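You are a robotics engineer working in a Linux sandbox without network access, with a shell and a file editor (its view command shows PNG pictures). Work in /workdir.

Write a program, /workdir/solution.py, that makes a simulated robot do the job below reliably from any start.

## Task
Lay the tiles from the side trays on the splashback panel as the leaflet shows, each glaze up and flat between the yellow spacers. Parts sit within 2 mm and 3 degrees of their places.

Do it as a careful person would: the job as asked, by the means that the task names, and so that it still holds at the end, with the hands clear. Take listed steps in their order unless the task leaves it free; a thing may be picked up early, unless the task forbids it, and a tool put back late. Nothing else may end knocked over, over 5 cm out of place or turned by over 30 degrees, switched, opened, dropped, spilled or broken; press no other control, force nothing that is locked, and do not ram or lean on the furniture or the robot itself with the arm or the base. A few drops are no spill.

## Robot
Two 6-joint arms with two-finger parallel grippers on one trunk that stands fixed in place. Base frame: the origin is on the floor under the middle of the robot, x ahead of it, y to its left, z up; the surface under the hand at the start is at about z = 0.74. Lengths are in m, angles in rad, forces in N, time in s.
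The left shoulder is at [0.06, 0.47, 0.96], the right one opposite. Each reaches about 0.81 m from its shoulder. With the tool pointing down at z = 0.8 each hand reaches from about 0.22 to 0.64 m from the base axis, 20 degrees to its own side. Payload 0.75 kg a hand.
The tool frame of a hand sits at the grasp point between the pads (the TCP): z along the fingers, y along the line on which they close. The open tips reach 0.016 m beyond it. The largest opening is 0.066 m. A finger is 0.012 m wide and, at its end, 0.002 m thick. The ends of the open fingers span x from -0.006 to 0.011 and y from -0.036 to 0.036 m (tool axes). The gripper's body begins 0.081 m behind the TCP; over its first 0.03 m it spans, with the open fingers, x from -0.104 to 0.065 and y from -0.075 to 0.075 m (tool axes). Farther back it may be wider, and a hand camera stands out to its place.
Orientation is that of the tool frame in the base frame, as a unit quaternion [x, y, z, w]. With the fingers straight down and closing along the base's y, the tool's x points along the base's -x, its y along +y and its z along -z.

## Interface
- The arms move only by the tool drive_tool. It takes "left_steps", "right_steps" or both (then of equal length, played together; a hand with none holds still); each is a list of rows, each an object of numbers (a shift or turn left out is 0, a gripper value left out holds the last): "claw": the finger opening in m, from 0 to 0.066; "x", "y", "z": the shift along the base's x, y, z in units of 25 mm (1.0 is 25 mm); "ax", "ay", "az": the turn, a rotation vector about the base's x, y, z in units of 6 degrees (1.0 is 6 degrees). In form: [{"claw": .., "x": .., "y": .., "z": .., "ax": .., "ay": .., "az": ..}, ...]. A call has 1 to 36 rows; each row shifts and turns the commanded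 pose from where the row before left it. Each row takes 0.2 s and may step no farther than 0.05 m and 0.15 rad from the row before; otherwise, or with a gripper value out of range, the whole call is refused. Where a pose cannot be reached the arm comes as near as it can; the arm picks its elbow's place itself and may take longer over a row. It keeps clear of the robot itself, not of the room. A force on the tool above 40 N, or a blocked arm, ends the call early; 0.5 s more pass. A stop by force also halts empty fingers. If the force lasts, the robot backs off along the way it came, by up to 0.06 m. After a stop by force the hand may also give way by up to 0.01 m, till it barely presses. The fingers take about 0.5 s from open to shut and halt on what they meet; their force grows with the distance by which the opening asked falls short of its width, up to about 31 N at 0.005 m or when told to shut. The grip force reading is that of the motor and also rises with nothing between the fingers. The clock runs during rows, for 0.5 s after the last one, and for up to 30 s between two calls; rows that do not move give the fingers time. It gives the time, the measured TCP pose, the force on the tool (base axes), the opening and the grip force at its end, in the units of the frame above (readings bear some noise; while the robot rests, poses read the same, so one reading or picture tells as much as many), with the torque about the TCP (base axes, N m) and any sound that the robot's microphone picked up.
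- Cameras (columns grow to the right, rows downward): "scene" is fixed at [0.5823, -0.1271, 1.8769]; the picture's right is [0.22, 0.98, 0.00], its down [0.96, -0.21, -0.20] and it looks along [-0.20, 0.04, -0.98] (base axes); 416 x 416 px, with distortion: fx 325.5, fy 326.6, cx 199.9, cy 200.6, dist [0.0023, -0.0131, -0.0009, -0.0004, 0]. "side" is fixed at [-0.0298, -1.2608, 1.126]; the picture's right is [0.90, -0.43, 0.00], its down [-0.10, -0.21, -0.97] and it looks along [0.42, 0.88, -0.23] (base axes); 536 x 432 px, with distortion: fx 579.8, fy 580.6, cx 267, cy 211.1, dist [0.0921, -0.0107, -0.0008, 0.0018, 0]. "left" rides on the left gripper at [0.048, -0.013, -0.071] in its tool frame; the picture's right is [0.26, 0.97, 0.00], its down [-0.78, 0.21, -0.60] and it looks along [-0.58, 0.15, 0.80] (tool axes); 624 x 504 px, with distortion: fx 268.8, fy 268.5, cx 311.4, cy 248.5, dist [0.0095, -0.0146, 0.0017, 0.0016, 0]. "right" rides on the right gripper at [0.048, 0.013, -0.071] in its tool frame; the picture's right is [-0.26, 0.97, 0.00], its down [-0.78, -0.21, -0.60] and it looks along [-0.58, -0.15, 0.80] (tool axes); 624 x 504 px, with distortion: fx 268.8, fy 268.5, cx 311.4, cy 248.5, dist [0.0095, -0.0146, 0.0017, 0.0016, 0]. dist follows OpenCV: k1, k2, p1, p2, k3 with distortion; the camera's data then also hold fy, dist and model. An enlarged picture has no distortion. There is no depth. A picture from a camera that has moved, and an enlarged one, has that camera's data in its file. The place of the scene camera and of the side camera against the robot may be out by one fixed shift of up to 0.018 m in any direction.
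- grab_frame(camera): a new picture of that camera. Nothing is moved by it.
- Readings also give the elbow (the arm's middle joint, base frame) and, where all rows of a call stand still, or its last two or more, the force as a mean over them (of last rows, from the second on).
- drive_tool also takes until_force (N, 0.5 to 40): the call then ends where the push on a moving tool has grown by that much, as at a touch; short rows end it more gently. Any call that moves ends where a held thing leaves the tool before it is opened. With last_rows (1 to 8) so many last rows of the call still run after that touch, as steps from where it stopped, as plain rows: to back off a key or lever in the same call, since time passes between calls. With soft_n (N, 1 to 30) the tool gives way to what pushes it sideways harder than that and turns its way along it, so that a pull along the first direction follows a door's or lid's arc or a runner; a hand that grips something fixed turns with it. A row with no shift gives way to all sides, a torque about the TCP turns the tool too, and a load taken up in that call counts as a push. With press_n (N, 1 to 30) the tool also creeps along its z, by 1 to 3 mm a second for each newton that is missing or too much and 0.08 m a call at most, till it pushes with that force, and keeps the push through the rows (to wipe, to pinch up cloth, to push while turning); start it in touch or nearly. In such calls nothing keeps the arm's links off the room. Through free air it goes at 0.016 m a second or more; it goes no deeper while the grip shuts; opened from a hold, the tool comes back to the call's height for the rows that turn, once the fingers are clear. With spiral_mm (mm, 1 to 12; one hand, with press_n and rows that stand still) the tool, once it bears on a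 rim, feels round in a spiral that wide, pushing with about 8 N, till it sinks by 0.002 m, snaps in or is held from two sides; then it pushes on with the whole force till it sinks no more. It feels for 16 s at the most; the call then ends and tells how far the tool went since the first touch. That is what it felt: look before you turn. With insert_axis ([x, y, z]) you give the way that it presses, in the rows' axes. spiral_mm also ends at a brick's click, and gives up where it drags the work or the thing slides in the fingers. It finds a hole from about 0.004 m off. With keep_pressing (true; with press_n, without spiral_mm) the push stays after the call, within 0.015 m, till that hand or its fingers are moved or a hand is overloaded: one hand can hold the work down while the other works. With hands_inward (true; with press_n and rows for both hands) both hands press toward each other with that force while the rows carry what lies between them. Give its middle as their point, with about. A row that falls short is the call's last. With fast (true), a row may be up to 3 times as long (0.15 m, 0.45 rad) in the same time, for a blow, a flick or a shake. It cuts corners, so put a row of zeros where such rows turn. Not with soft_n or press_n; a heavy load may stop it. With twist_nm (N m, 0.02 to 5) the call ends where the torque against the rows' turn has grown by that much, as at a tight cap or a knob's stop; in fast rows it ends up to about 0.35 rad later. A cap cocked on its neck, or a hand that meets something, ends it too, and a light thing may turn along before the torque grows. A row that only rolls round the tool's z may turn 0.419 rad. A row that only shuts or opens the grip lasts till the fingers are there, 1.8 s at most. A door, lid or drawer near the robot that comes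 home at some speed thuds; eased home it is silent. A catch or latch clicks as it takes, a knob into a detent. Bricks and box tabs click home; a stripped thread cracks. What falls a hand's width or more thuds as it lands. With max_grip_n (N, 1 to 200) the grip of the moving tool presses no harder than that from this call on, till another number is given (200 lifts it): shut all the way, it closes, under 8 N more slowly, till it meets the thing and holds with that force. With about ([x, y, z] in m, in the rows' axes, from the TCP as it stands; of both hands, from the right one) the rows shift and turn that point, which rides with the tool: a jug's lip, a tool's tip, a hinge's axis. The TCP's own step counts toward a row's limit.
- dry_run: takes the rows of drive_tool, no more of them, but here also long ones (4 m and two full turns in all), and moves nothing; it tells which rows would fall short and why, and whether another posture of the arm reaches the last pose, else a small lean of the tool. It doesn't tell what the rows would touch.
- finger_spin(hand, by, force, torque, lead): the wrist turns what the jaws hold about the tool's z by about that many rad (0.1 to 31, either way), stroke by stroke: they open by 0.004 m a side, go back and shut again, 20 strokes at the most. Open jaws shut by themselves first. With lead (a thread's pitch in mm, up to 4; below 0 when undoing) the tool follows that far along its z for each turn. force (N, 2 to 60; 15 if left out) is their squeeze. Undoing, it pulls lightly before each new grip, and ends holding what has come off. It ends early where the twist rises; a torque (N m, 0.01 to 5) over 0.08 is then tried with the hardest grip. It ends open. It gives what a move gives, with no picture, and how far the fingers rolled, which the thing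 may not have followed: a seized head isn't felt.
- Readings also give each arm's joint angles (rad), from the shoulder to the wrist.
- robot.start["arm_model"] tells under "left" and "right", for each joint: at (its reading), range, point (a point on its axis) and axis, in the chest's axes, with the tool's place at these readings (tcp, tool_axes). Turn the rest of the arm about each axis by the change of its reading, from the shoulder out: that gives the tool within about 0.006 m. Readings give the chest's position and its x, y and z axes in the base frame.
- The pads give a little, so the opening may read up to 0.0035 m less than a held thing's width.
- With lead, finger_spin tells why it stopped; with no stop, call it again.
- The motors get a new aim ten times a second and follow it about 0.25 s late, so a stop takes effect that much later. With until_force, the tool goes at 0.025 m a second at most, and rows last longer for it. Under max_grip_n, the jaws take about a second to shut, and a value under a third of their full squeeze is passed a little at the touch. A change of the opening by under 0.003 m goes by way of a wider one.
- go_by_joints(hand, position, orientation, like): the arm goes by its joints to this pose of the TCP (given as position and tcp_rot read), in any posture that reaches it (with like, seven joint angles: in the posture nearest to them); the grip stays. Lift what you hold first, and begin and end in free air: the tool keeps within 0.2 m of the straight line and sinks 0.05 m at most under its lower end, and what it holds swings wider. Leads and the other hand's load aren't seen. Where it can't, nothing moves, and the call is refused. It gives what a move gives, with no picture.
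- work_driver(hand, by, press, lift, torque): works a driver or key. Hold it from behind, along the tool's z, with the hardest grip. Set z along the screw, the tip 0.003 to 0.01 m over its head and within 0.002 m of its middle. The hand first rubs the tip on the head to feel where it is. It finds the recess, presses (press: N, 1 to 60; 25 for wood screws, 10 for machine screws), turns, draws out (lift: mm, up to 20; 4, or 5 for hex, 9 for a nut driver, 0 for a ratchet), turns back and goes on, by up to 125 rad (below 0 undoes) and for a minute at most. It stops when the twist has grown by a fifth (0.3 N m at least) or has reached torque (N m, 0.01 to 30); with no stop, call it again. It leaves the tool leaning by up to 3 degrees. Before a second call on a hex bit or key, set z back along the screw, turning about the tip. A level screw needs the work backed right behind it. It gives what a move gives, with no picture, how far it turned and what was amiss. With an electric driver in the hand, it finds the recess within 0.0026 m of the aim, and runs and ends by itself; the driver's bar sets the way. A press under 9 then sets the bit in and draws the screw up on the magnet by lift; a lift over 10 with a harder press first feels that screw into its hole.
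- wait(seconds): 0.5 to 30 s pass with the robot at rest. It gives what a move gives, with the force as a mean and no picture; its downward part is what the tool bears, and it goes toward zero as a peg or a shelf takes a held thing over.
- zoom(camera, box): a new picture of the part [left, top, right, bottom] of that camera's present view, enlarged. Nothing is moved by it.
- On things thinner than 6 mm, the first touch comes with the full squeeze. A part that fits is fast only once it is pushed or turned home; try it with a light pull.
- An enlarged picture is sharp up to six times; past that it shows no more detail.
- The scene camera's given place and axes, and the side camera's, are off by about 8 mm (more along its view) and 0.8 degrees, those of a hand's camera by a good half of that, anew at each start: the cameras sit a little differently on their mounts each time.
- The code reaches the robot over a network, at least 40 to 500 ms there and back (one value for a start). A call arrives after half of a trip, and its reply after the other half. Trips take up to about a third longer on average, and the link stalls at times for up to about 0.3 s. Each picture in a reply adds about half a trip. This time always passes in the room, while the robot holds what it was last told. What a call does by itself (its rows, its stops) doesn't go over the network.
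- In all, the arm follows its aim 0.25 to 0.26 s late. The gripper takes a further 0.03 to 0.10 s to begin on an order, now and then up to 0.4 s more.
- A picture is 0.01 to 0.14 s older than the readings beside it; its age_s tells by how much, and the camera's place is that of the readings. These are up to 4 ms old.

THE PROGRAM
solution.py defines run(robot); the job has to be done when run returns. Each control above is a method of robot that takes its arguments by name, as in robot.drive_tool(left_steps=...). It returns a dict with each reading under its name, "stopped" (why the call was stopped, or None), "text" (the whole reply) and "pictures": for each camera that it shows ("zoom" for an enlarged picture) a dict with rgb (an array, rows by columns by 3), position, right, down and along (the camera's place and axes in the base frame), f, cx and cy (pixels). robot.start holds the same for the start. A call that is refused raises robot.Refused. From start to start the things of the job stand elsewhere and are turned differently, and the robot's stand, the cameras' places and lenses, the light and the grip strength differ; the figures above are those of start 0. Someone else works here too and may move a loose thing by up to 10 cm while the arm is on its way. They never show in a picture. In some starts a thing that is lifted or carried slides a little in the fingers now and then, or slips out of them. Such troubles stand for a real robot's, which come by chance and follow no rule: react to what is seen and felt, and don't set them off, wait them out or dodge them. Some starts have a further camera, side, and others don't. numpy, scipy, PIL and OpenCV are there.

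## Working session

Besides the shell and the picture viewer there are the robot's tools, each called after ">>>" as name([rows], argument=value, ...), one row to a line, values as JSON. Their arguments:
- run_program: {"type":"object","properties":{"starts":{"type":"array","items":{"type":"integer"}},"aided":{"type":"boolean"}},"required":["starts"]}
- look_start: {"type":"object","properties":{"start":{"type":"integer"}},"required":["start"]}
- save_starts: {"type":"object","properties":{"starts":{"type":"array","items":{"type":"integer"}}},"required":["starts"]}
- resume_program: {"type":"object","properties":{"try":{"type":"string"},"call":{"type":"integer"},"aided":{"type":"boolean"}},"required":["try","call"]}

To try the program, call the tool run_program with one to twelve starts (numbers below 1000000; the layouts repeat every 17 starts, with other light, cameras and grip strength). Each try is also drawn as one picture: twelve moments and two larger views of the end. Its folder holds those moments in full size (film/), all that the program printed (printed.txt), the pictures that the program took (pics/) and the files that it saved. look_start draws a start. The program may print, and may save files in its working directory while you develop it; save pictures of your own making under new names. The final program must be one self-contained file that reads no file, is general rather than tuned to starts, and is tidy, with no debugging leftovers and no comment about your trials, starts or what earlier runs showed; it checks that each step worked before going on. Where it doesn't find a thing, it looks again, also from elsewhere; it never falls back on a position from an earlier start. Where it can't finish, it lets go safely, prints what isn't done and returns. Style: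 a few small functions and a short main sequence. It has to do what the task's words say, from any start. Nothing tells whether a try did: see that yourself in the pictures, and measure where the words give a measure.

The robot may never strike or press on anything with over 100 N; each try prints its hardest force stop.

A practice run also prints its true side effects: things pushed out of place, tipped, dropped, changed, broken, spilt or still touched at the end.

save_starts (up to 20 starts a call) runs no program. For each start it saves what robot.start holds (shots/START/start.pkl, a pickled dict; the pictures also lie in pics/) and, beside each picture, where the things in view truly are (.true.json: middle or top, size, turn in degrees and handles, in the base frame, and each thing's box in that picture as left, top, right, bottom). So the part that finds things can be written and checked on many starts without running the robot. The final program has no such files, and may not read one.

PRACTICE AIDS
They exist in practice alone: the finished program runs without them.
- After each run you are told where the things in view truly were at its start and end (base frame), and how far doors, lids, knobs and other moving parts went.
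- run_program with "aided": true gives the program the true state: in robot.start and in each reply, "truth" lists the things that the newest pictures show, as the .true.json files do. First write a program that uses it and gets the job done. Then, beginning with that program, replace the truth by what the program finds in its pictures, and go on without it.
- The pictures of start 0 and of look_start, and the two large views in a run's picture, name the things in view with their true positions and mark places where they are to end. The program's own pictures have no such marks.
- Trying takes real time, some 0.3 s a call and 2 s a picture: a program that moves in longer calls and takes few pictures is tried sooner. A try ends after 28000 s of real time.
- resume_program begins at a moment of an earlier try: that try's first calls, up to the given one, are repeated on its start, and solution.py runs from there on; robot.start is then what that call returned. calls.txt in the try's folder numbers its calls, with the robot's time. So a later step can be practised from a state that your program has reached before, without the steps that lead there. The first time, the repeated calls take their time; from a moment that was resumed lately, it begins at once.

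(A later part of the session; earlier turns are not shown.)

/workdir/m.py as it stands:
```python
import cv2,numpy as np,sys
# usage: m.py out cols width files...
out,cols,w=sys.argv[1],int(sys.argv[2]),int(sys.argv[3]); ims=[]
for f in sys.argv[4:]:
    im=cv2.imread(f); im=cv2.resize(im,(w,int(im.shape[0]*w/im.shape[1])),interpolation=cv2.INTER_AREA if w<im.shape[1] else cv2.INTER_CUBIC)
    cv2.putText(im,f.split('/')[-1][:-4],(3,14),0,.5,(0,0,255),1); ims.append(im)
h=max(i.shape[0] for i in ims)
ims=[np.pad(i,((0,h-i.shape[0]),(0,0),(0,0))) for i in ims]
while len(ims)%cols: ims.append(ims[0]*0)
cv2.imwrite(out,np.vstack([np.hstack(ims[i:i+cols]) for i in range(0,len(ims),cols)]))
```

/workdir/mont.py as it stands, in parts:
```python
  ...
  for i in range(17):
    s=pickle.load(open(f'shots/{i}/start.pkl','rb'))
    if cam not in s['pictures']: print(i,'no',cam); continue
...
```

View /workdir/v/a.png

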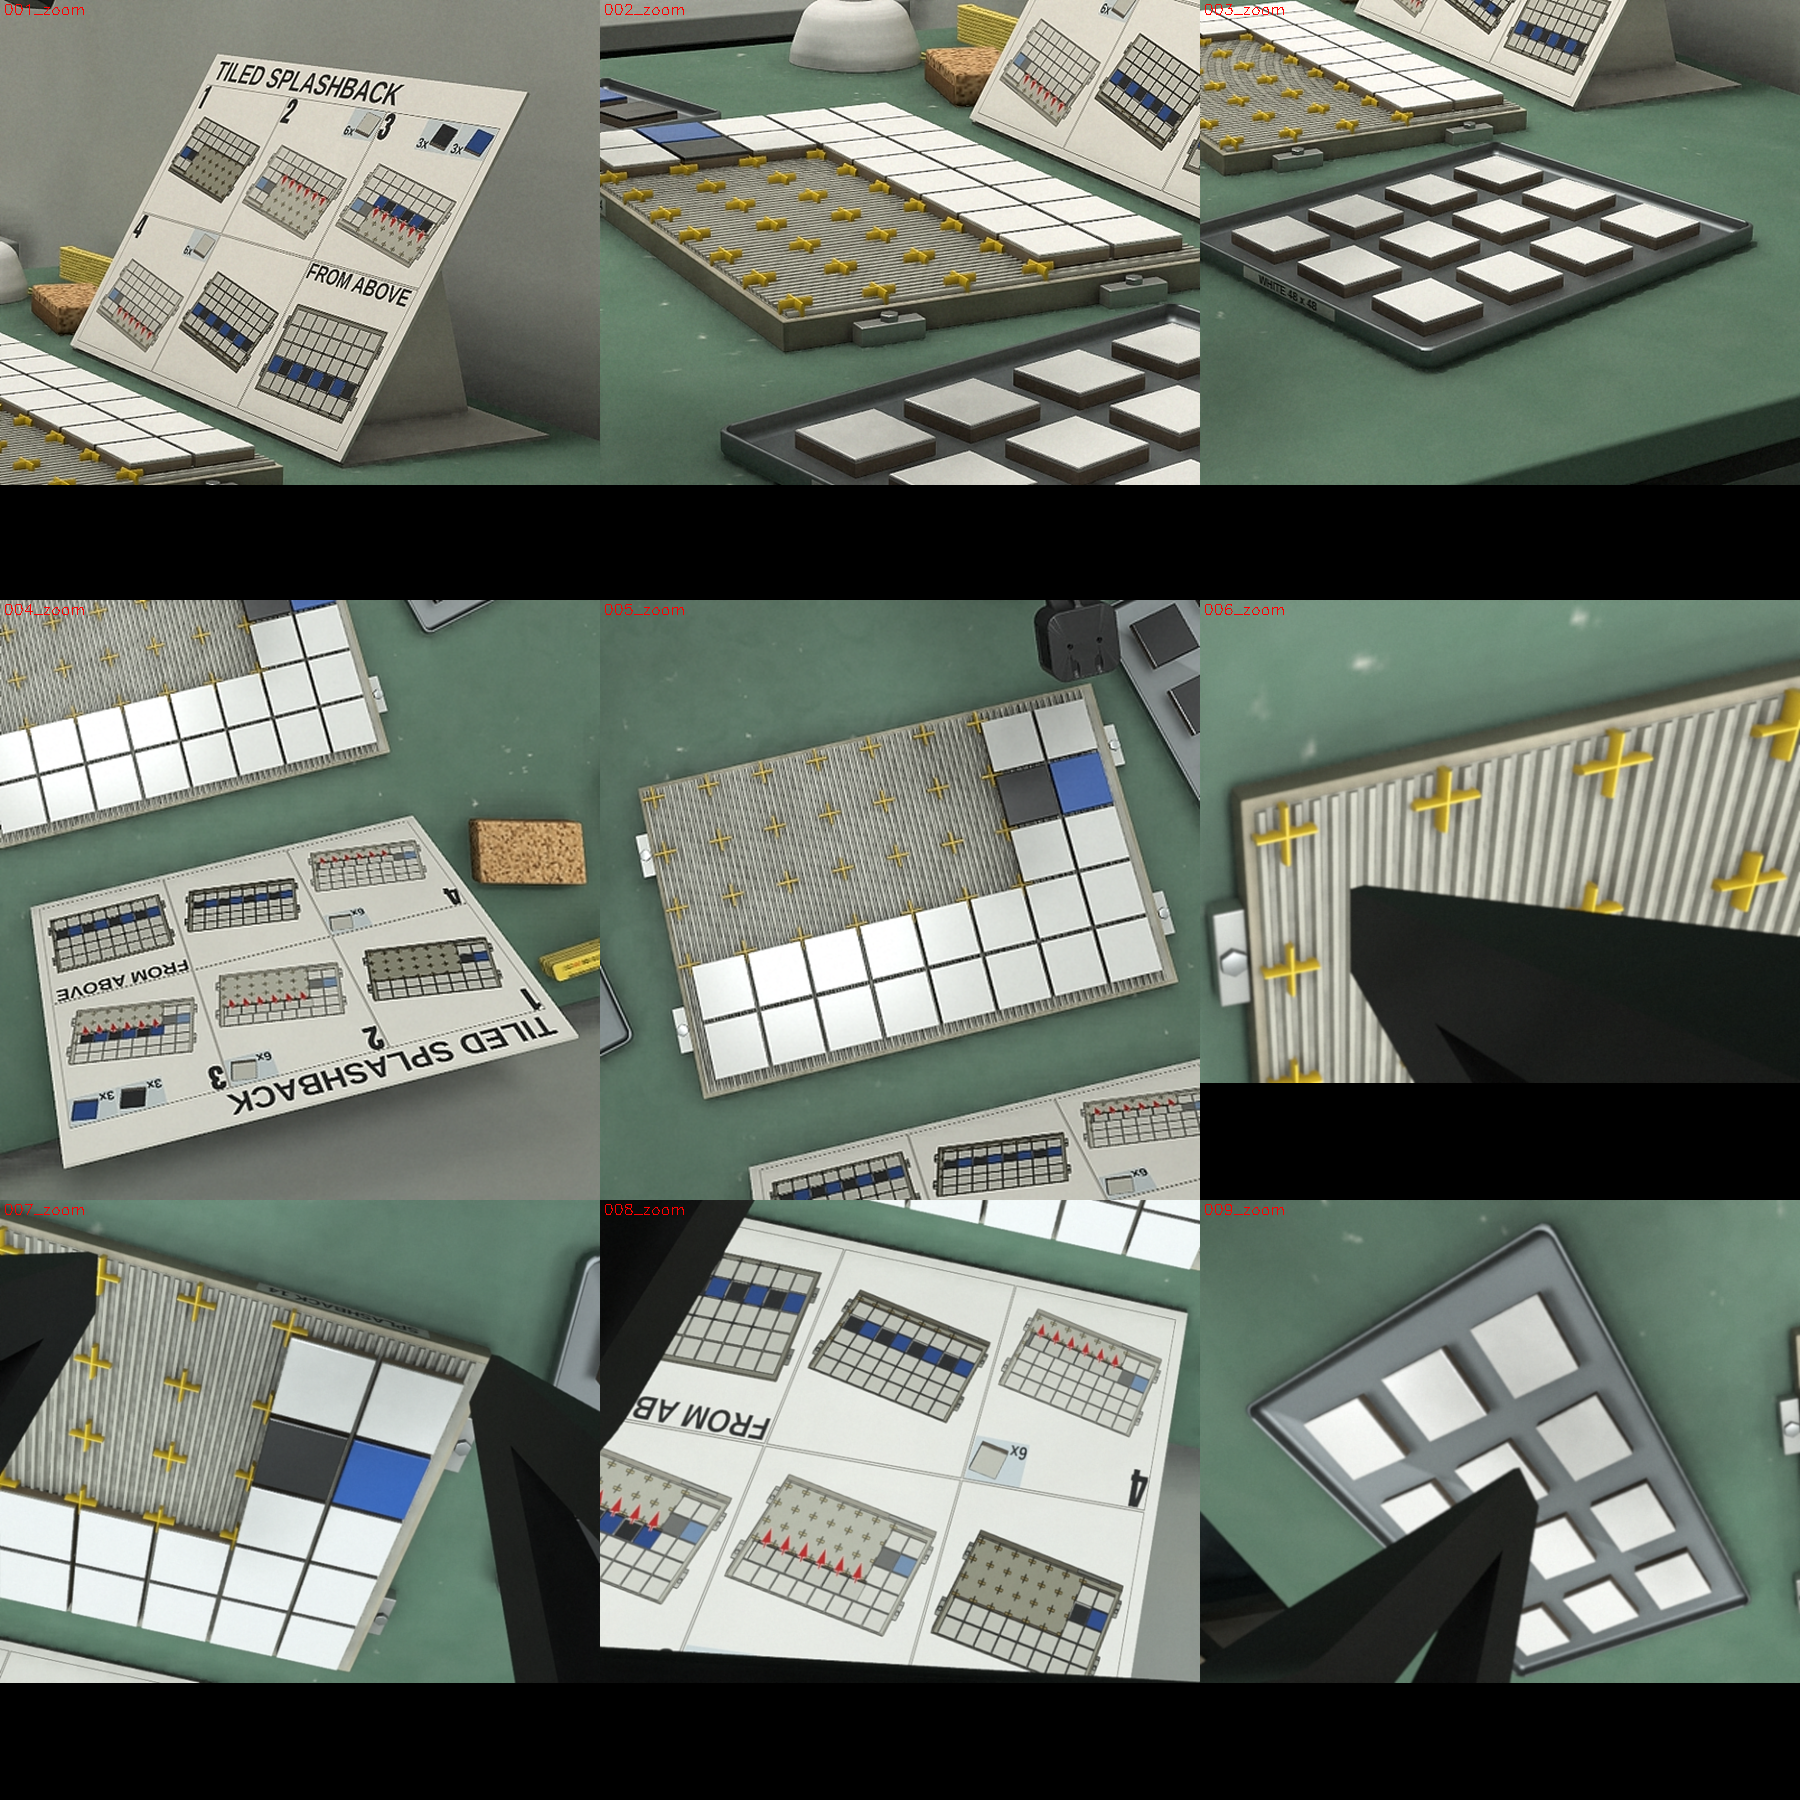

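```bash
cd /workdir; cat > solution.py <<'E'
import numpy as np, cv2, pickle
from scipy.spatial.transform import Rotation as Rot
def run(robot):
    s=robot.start
    log=[]
    def z(cam,box):
        r=robot.zoom(camera=cam,box=box); log.append(r['pictures']['zoom'])
    def mv(rows,**k):
        r=robot.drive_tool(right_steps=rows,**k)
        print(r['clock'],r['right_position'],r['right_tcp_rot'],r['right_force'],r['right_width'],r['stopped']); return r
    z('side',[335,125,385,165]); z('side',[375,135,420,175]); z('side',[340,170,400,230])
    z('side',[230,240,320,290]); z('side',[290,230,380,280])
    z('scene',[200,345,270,400]);z('scene',[240,330,310,400]); z('scene',[185,315,255,360])
    mv([{'x':0.5,'y':1,'z':-0.8}]*7)
    r=robot.grab_frame(camera='right'); log.append(r['pictures']['right'])
    mv([{'z':-0.5,'claw':0.048}]*4+[{}]*3)
    r=robot.grab_frame(camera='right'); log.append(r['pictures']['right'])
    z('right',[200,100,424,280])
    z('right',[260,130,364,214])
    z('side',[250,210,340,282])
    z('side',[220,120,400,282])
    mv([{'claw':0.0}]*4)
    r=robot.grab_frame(camera='right'); log.append(r['pictures']['right'])
    z('side',[250,210,340,282])
    pickle.dump(log,open('log.pkl','wb'))
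E
```

```text
(no output)
```

>>> run_program(starts=[0])

```text
start 0: the program ran to its end; ended at 10 s after 19 calls; force stops 0; side effects: none; picture: runs/003_start0/film.png
truly, at the start (base frame, m): small black tile middle [0.517, 0.326, 0.749], turned -76.0 degrees; small black tile middle [0.446, 0.31, 0.749], turned -77.0 degrees; small black tile middle [0.376, 0.293, 0.749], turned -77.0 degrees; small blue tile middle [0.5, 0.395, 0.749], turned -80.0 degrees; small blue tile middle [0.43, 0.379, 0.749], turned -78.0 degrees; small blue tile middle [0.361, 0.363, 0.749], turned -76.0 degrees; small white tile middle [0.621, -0.478, 0.749], turned -77.0 degrees; small white tile middle [0.55, -0.495, 0.749], turned -77.0 degrees; small white tile middle [0.482, -0.512, 0.749], turned -79.0 degrees; small white tile middle [0.411, -0.528, 0.749], turned -79.0 degrees; small white tile middle [0.603, -0.408, 0.749], turned -74.0 degrees; small white tile middle [0.532, -0.425, 0.749], turned -77.0 degrees; small white tile middle [0.465, -0.442, 0.749], turned -75.0 degrees; small white tile middle [0.395, -0.459, 0.749], turned -78.0 degrees; small white tile middle [0.586, -0.34, 0.749], turned -76.0 degrees; small white tile middle [0.517, -0.357, 0.749], turned -75.0 degrees
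truly, at the end (base frame, m): small black tile middle [0.517, 0.326, 0.749], turned -76.0 degrees; small black tile middle [0.446, 0.31, 0.749], turned -77.0 degrees; small black tile middle [0.376, 0.293, 0.749], turned -77.0 degrees; small blue tile middle [0.5, 0.395, 0.749], turned -80.0 degrees; small blue tile middle [0.43, 0.379, 0.749], turned -78.0 degrees; small blue tile middle [0.361, 0.363, 0.749], turned -76.0 degrees; small white tile middle [0.621, -0.478, 0.749], turned -77.0 degrees; small white tile middle [0.55, -0.495, 0.749], turned -77.0 degrees; small white tile middle [0.482, -0.512, 0.749], turned -79.0 degrees; small white tile middle [0.411, -0.528, 0.749], turned -79.0 degrees; small white tile middle [0.603, -0.408, 0.749], turned -74.0 degrees; small white tile middle [0.532, -0.425, 0.749], turned -77.0 degrees; small white tile middle [0.465, -0.442, 0.749], turned -75.0 degrees; small white tile middle [0.395, -0.459, 0.749], turned -78.0 degrees; small white tile middle [0.586, -0.34, 0.749], turned -76.0 degrees; small white tile middle [0.517, -0.357, 0.749], turned -75.0 degrees
4.0 [0.4433, -0.118, 0.8458] [-0.003, 1.0, -0.008, -0.008] [-12.8, -10.9, 0.6] 0.066 None
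6.3 [0.4456, -0.1162, 0.7989] [-0.002, 1.0, -0.003, -0.001] [2.6, 1.6, 4.2] 0.048 None
9.2 [0.4446, -0.1161, 0.7973] [-0.003, 1.0, -0.004, -0.003] [2.5, 2.6, 3.0] 0.0 None
```

```bash
cd /workdir; ls runs/003_start0/pics/*.png | tr '\n' ' '; python3 m.py v/a.png 3 600 runs/003_start0/pics/00[1-8]_zoom.png;  python3 m.py v/b.png 3 624 runs/003_start0/pics/009*.png runs/003_start0/pics/01*.png
```

```text
runs/003_start0/pics/000_left.png runs/003_start0/pics/000_right.png runs/003_start0/pics/000_scene.png runs/003_start0/pics/000_side.png runs/003_start0/pics/001_zoom.png runs/003_start0/pics/002_zoom.png runs/003_start0/pics/003_zoom.png runs/003_start0/pics/004_zoom.png runs/003_start0/pics/005_zoom.png runs/003_start0/pics/006_zoom.png runs/003_start0/pics/007_zoom.png runs/003_start0/pics/008_zoom.png runs/003_start0/pics/010_right.png runs/003_start0/pics/013_right.png runs/003_start0/pics/014_zoom.png runs/003_start0/pics/015_zoom.png runs/003_start0/pics/016_zoom.png runs/003_start0/pics/017_zoom.png runs/003_start0/pics/019_right.png runs/003_start0/pics/020_zoom.png [ WARN:0@0.006] global loadsave.cpp:275 findDecoder imread_('runs/003_start0/pics/009*.png'): can't open/read file: check file path/integrity
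Traceback (most recent call last):
  File "/workdir/m.py", line 5, in <module>
    im=cv2.imread(f); im=cv2.resize(im,(w,int(im.shape[0]*w/im.shape[1])),interpolation=cv2.INTER_AREA if w<im.shape[1] else cv2.INTER_CUBIC)
                                              ^^^^^^^^
AttributeError: 'NoneType' object has no attribute 'shape'
```

View /workdir/v/a.png

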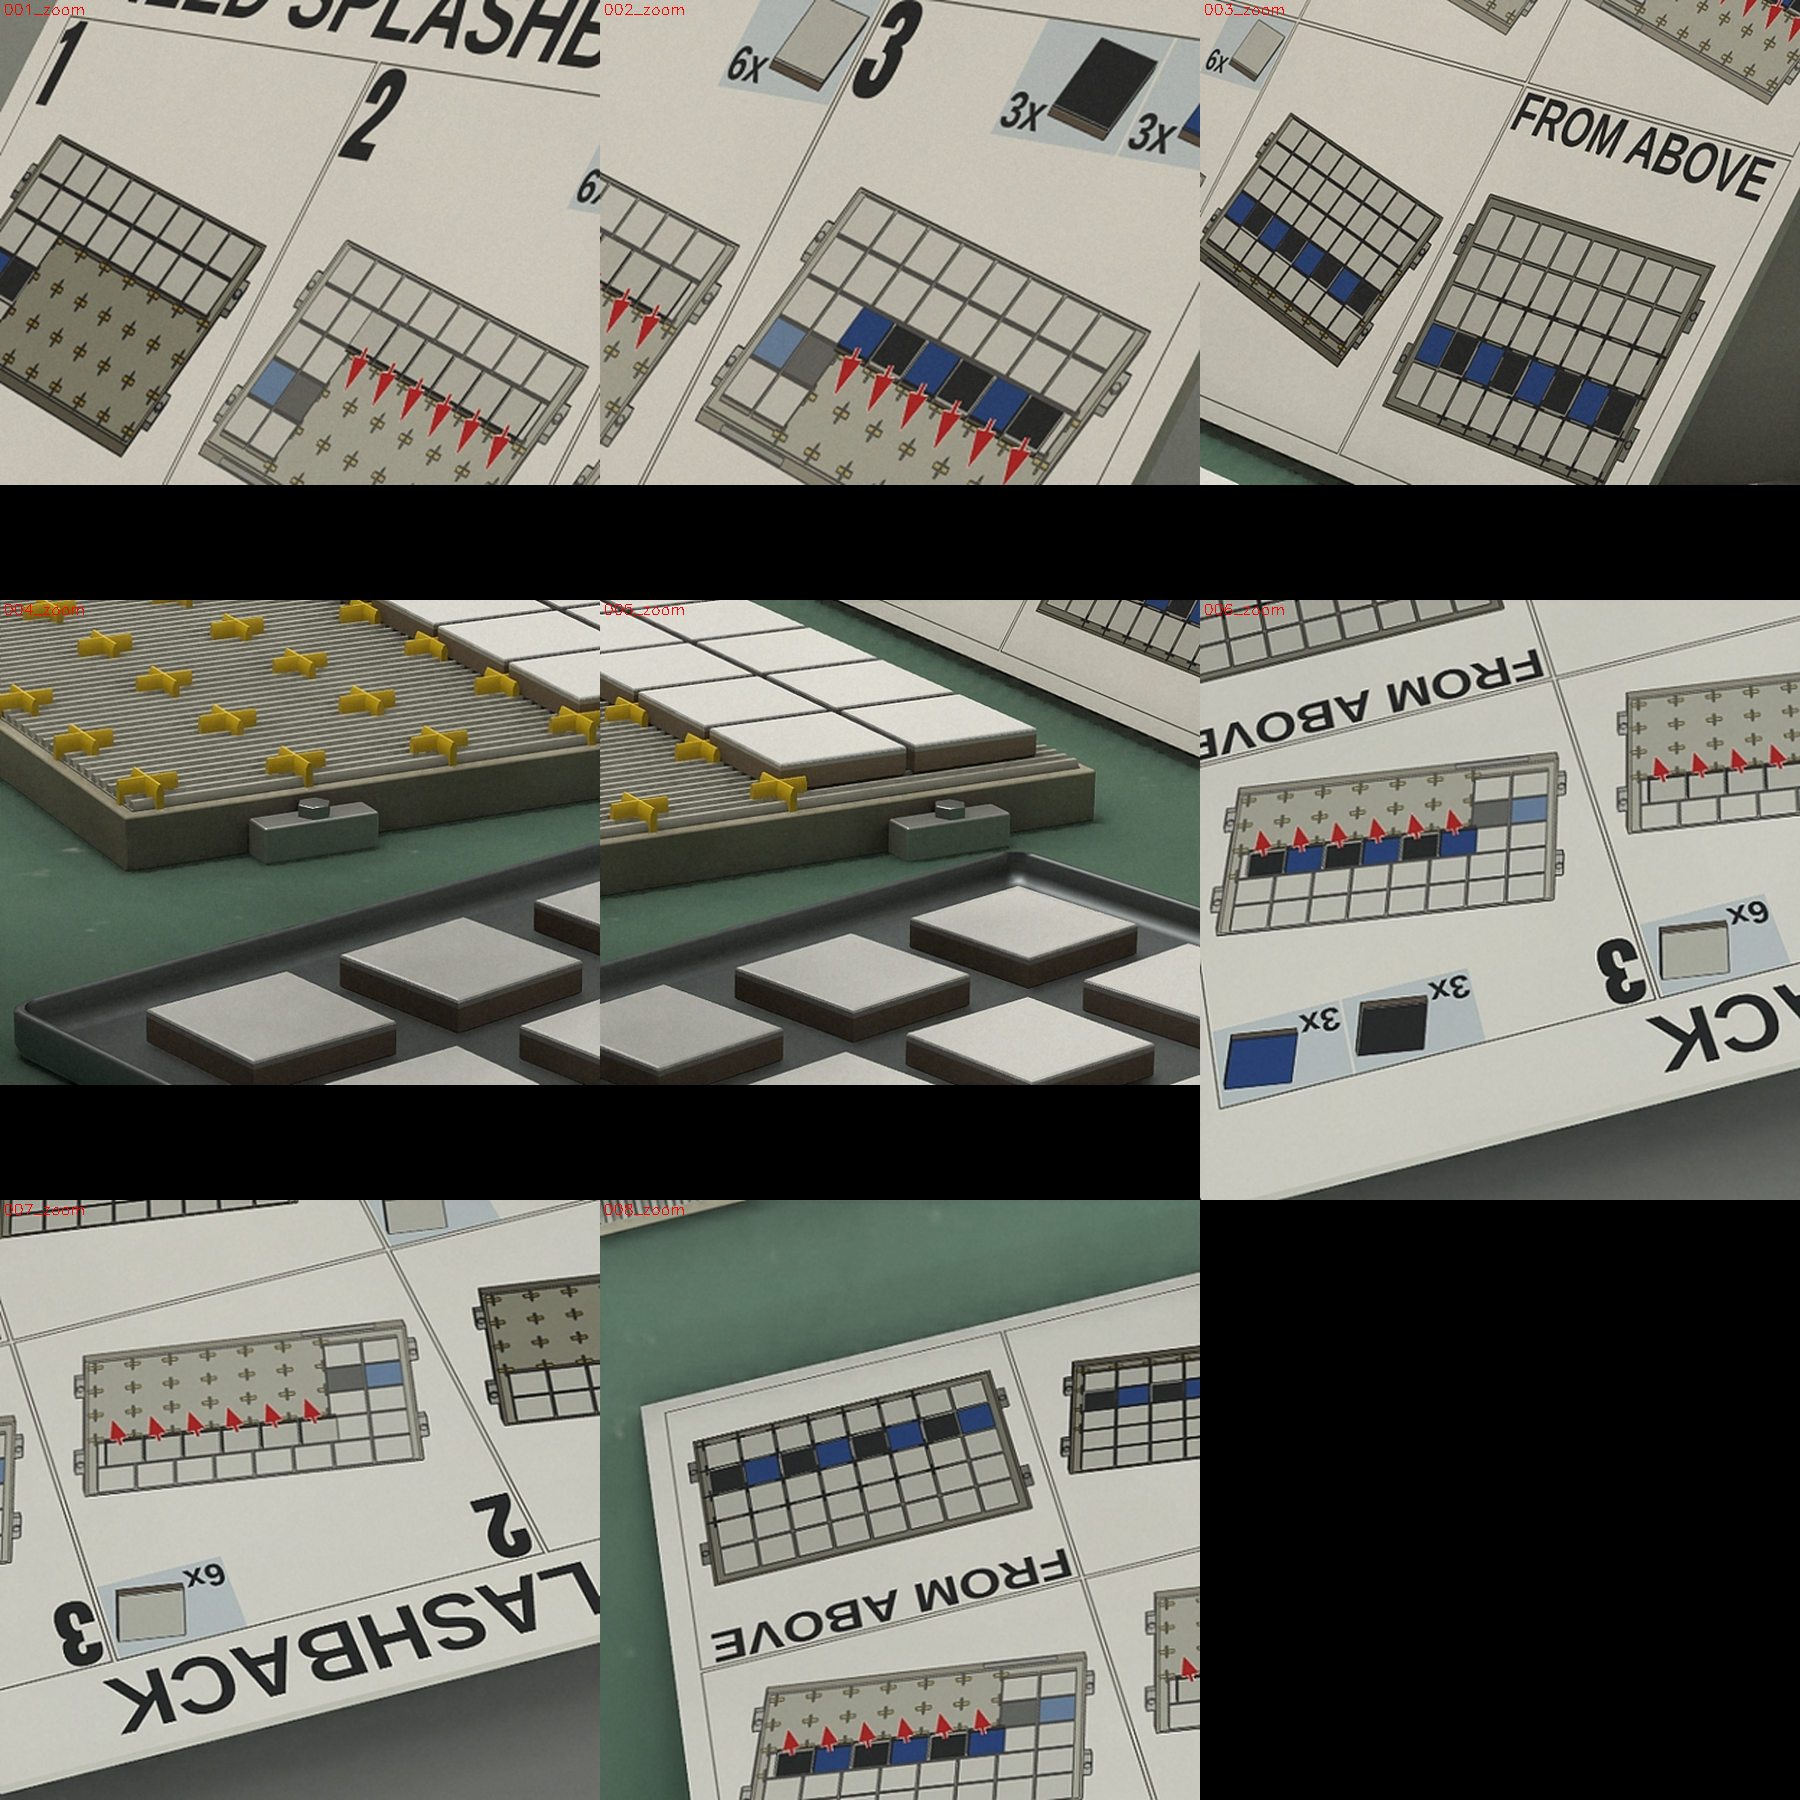

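View /workdir/v/b.png

```text
The path /workdir/v/b.png does not exist. Please provide a valid path.
```

```bash
cd /workdir; python3 m.py v/b.png 3 624 runs/003_start0/pics/01*.png runs/003_start0/pics/02*.png
```

```text
(no output)
```

View /workdir/v/b.png

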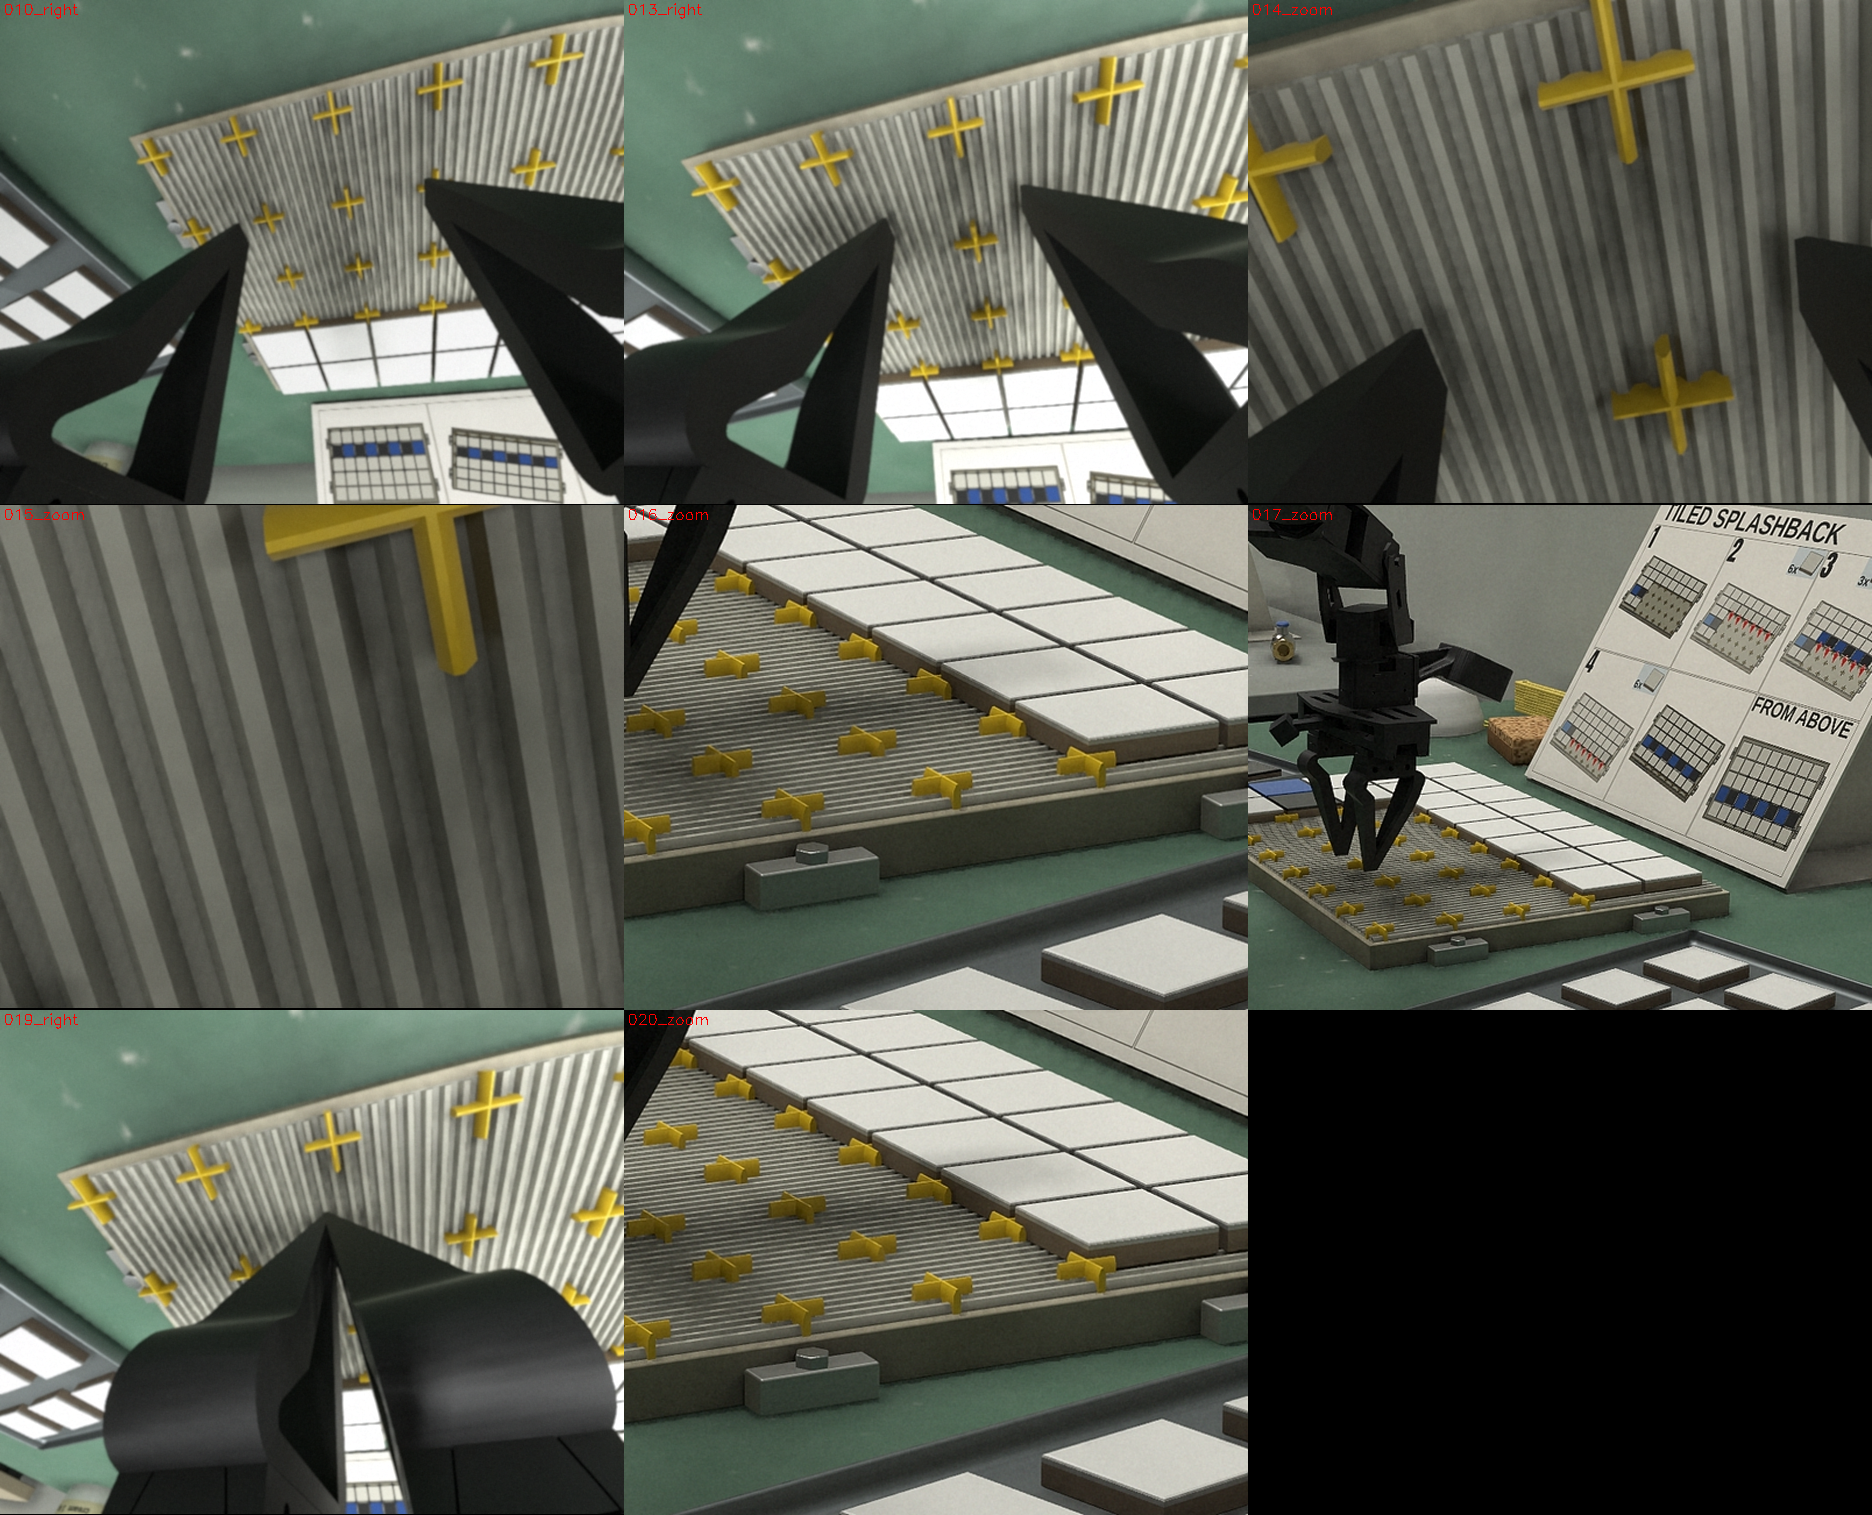

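```bash
cd /workdir; cat > geo.py <<'E'
import numpy as np, cv2, pickle, json
def load(png):
    d=json.load(open(png[:-4]+'.json')); d={k:(np.array(v) if isinstance(v,list) else v) for k,v in d.items()}
    d['rgb']=cv2.imread(png)[:,:,::-1].copy(); return d
def camT(p):
    T=np.eye(4); R=np.c_[p['right'],p['down'],p['along']]; u,_,vt=np.linalg.svd(R); T[:3,:3]=u@vt; T[:3,3]=p['position']; return T
def proj(p,X,T=None):
    T=camT(p) if T is None else T
    c=(np.asarray(X,float)-T[:3,3])@T[:3,:3]
    x=c[...,0]/c[...,2]; y=c[...,1]/c[...,2]
    if 'dist' in p:
        k1,k2,p1,p2,k3=p['dist']; r=x*x+y*y; g=1+r*(k1+r*(k2+r*k3))
        x,y=x*g+2*p1*x*y+p2*(r+2*x*x), y*g+p1*(r+2*y*y)+2*p2*x*y
    return np.stack([p['f']*x+p['cx'],p.get('fy',p['f'])*y+p['cy']],-1)
def top(p,z,x0,x1,y0,y1,res,T=None):
    xs=np.arange(x1,x0,-res); ys=np.arange(y1,y0,-res)
    X=np.stack(np.broadcast_arrays(xs[:,None],ys[None],z),-1)
    uv=proj(p,X,T).astype(np.float32)
    return cv2.remap(p['rgb'],uv[...,0],uv[...,1],cv2.INTER_CUBIC)
E
cat > a.py <<'E'
from geo import *
ims=[]
for i in range(17):
    s=pickle.load(open(f'shots/{i}/start.pkl','rb'))
    im=top(s['pictures']['scene'],0.765,0.2,0.9,-0.65,0.55,0.002)[:,:,::-1].copy()
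    for sy in (0.47,-0.47):
        for r,c in ((0.59,(0,0,255)),(0.658,(0,255,255)),(0.73,(255,0,255))):
            cv2.circle(im,(int((0.55-sy)/.002),int((0.9-0.06)/.002)),int(r/.002),c,1)
    cv2.putText(im,str(i),(5,25),0,1,(0,0,255),2); ims.append(im)
ims.append(ims[0]*0)
cv2.imwrite('v/a.png',np.vstack([np.hstack(ims[r*3:r*3+3]) for r in range(6)]))
E
python3 a.py
```

```text
(no output)
```

View /workdir/v/a.png

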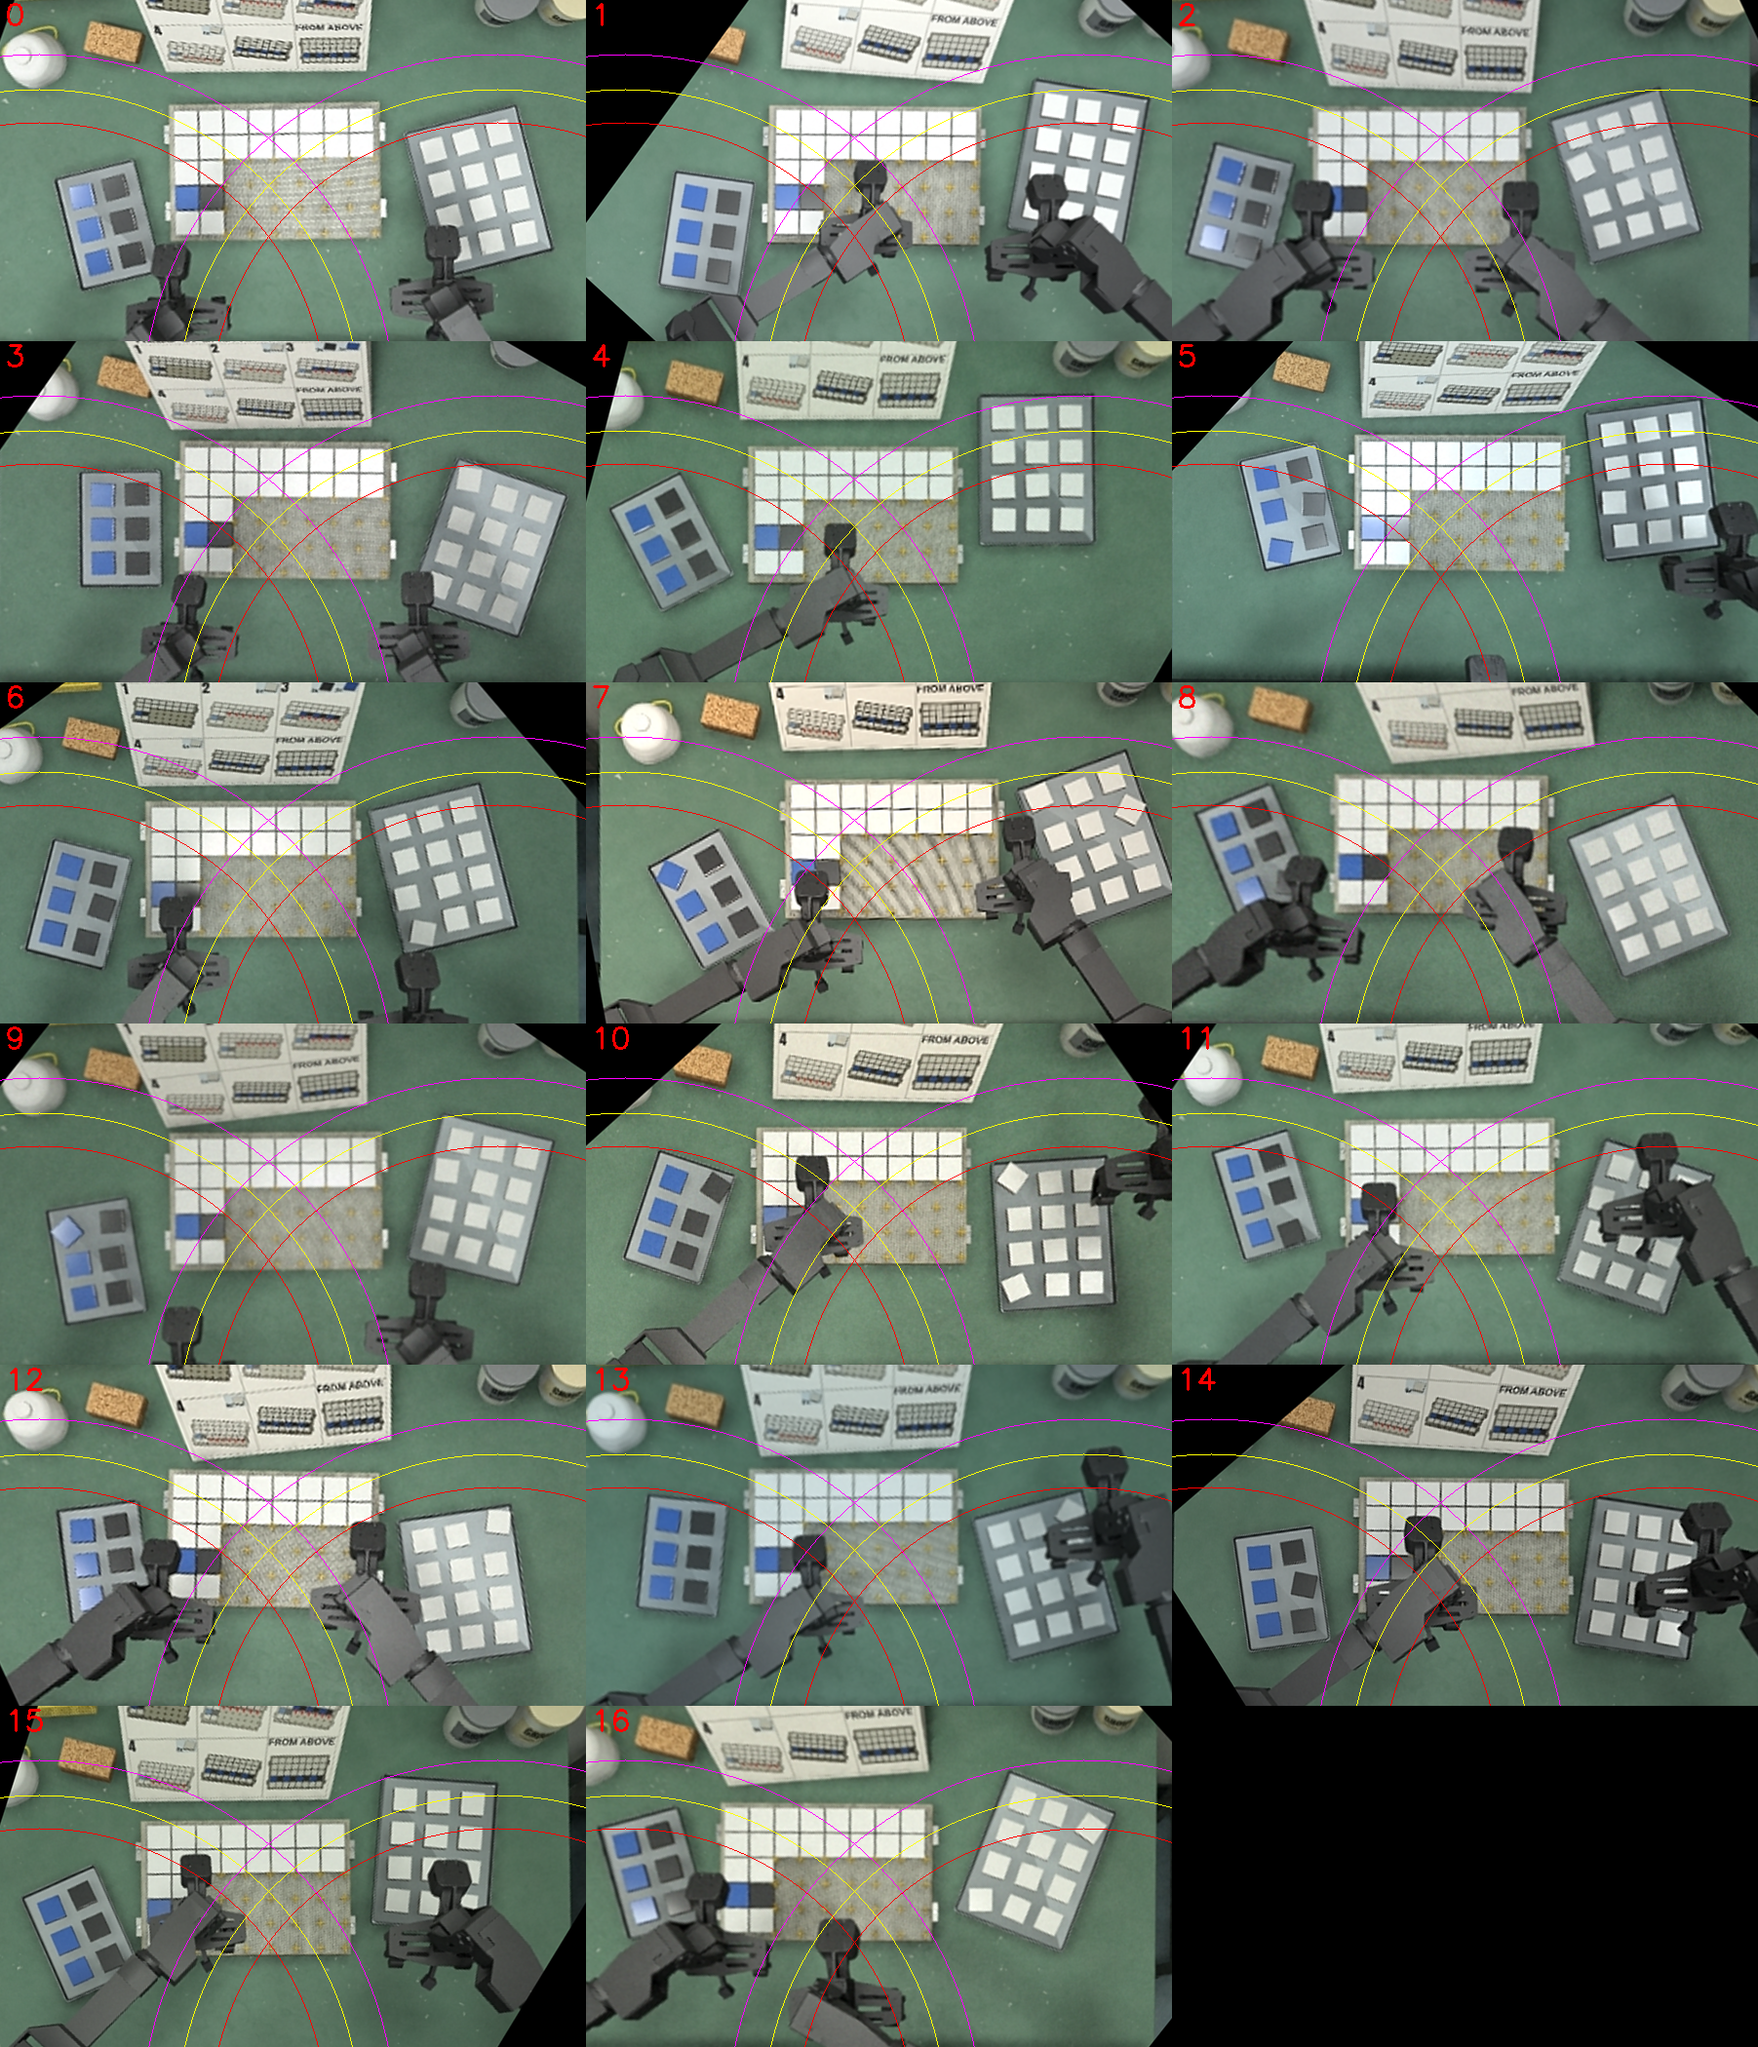

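```bash
cd /workdir; cat > x0.py <<'E'
import numpy as np, cv2, pickle, time
from scipy.spatial.transform import Rotation as Rot
np.set_printoptions(precision=4,suppress=True,linewidth=200)
def rot(v): return Rot.from_rotvec(v).as_matrix()
def rvec(R): return Rot.from_matrix(R).as_rotvec()
def pose(R,p):
    T=np.eye(4); T[:3,:3]=R; T[:3,3]=p; return T
def tool(yaw,lean):
    return rot([0,0,yaw])@np.diag([-1.,1,-1])@rot([0,-lean,0])
class Arm:
    def __init__(s,robot,side):
        s.robot,s.side=robot,side; s.read(robot.start); s.cmd=s.T.copy(); s.log=[]
        m=robot.start['arm_model'][side]; k=[0,1,3,4,5,6]
        s.q0=np.array(m['at'])[k]; s.pt=np.array(m['point'])[k]+robot.start['chest position']; s.ax=np.array(m['axis'])[k]
        s.ax/=np.linalg.norm(s.ax,axis=1)[:,None]
        s.T0=pose(Rot.from_matrix(np.array(m['tool_axes']).T).as_matrix(),np.array(m['tcp'])+robot.start['chest position'])
    def read(s,r):
        s.r=r; s.T=pose(Rot.from_quat(r[s.side+'_tcp_rot']).as_matrix(),r[s.side+'_position']); s.q=np.array(r[s.side+'_joint angles'])[[0,1,3,4,5,6]]
        s.F=np.array(r[s.side+'_force']); s.w=r[s.side+'_width']
    def fk(s,q):
        T=np.eye(4);J=[]
        for a,p,d in zip(s.ax,s.pt,q-s.q0):
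            J.append((T[:3,:3]@a,T[:3,:3]@p+T[:3,3]))
            R=rot(a*d); T=T@pose(R,p-R@p)
        T=T@s.T0
        return T,np.array([np.r_[np.cross(a,T[:3,3]-p),a] for a,p in J]).T
    def ik(s,T,q=None):
        q=s.q.copy() if q is None else q.copy()
        for i in range(30):
            A,J=s.fk(q); e=np.r_[T[:3,3]-A[:3,3],rvec(T[:3,:3]@A[:3,:3].T)]
            q+=np.clip(np.linalg.solve(J.T@J+1e-8*np.eye(6),J.T@e),-.3,.3)
        return q
    def go(s,Ts,claw=None,step=0.03,hold=0,**k):
        rows=[]
        for T in (Ts if isinstance(Ts,list) else [Ts]):
            d=T[:3,3]-s.cmd[:3,3]; w=rvec(T[:3,:3]@s.cmd[:3,:3].T)
            n=int(max(1,np.ceil(np.linalg.norm(d)/step),np.ceil(np.linalg.norm(w)/.14)))
            row=dict(zip(['x','y','z','ax','ay','az'],map(float,np.r_[d/n/.025,np.degrees(w/n)/6])))
            if claw is not None: row['claw']=claw
            rows+=[row]*n; s.cmd=T.copy()
        rows+=[{}]*hold
        for i in range(0,len(rows),36):
            r=s.robot.drive_tool(**{s.side+'_steps':rows[i:i+36]},**k); s.read(r)
            if r['stopped']: print('STOP',r['stopped'])
        s.log.append(dict(cmd=s.cmd.copy(),T=s.T,q=s.q,qc=s.ik(s.cmd),F=s.F,clock=r['clock'],w=s.w))
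        return r
PICS=[]
def snap(robot,cam,box=None,**extra):
    r=robot.grab_frame(camera=cam) if box is None else robot.zoom(camera=cam,box=box)
    p=r['pictures'][cam if box is None else 'zoom']; p.update(extra); p['cam']=cam; p['truth']=r.get('truth'); PICS.append(p); return p
E
cat > e1.py <<'E'
def run(robot):
    t0=time.time()
    R=Arm(robot,'right'); L=Arm(robot,'left')
    L.go(pose(tool(0,0),[0.33,0.35,0.95]))
    T=pose(tool(0,np.radians(25)),[0.50,-0.08,0.81])
    R.go([pose(T[:3,:3],T[:3,3]+[0,0,.08]),T],claw=0.048,hold=2)
    def pr(t): l=R.log[-1]; print(t,round(l['clock'],1),'q-qc mrad',np.round((l['q']-l['qc'])*1e3,1),'dp',np.round((l['T'][:3,3]-l['cmd'][:3,3])*1e3,1),'q',l['q'],'F',l['F'])
    pr('arr')
    for i in range(3): R.go(R.cmd,hold=8); pr('wait')
    q=R.ik(T)
    for j in range(6):
        for d in [10,20,30,40,30,20,10,0,-10,-20,-30,-40,-20,0]:
            qq=q.copy(); qq[j]+=d*1e-3*(1 if j<3 else 2)*(0.6 if j in(1,2) else 1)
            R.go(R.fk(qq)[0]); pr(f'j{j} {d}')
    print('time',time.time()-t0)
    snap(robot,'side',[220,120,400,282])
    snap(robot,'right')
    R.go(pose(tool(0,np.radians(45)),[0.46,-0.12,0.81]),hold=2); pr('45')
    snap(robot,'right')
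    snap(robot,'right',[208,100,416,268])
    snap(robot,'side',[180,120,360,282])
    R.go(pose(tool(0,0),[0.40,-0.12,0.90]),hold=2); pr('0')
    R.go(pose(tool(np.radians(180),0)@rot([0,0,0.01]),[0.40,-0.12,0.90]),hold=2); pr('flip')
    R.go(pose(tool(np.radians(180),np.radians(-30)),[0.52,-0.12,0.83]),hold=2); pr('flip')
    snap(robot,'right')
    snap(robot,'side',[180,120,360,282])
    print('time',time.time()-t0)
    pickle.dump((R.log,PICS),open('log.pkl','wb'))
E
cat x0.py e1.py > solution.py; python3 -c "
exec(open('x0.py').read()); print(tool(0,.4), tool(np.pi,-.4))"
```

```text
[[-0.9211  0.      0.3894]
 [ 0.      1.      0.    ]
 [-0.3894  0.     -0.9211]] [[ 0.9211 -0.      0.3894]
 [-0.     -1.     -0.    ]
 [ 0.3894  0.     -0.9211]]
```

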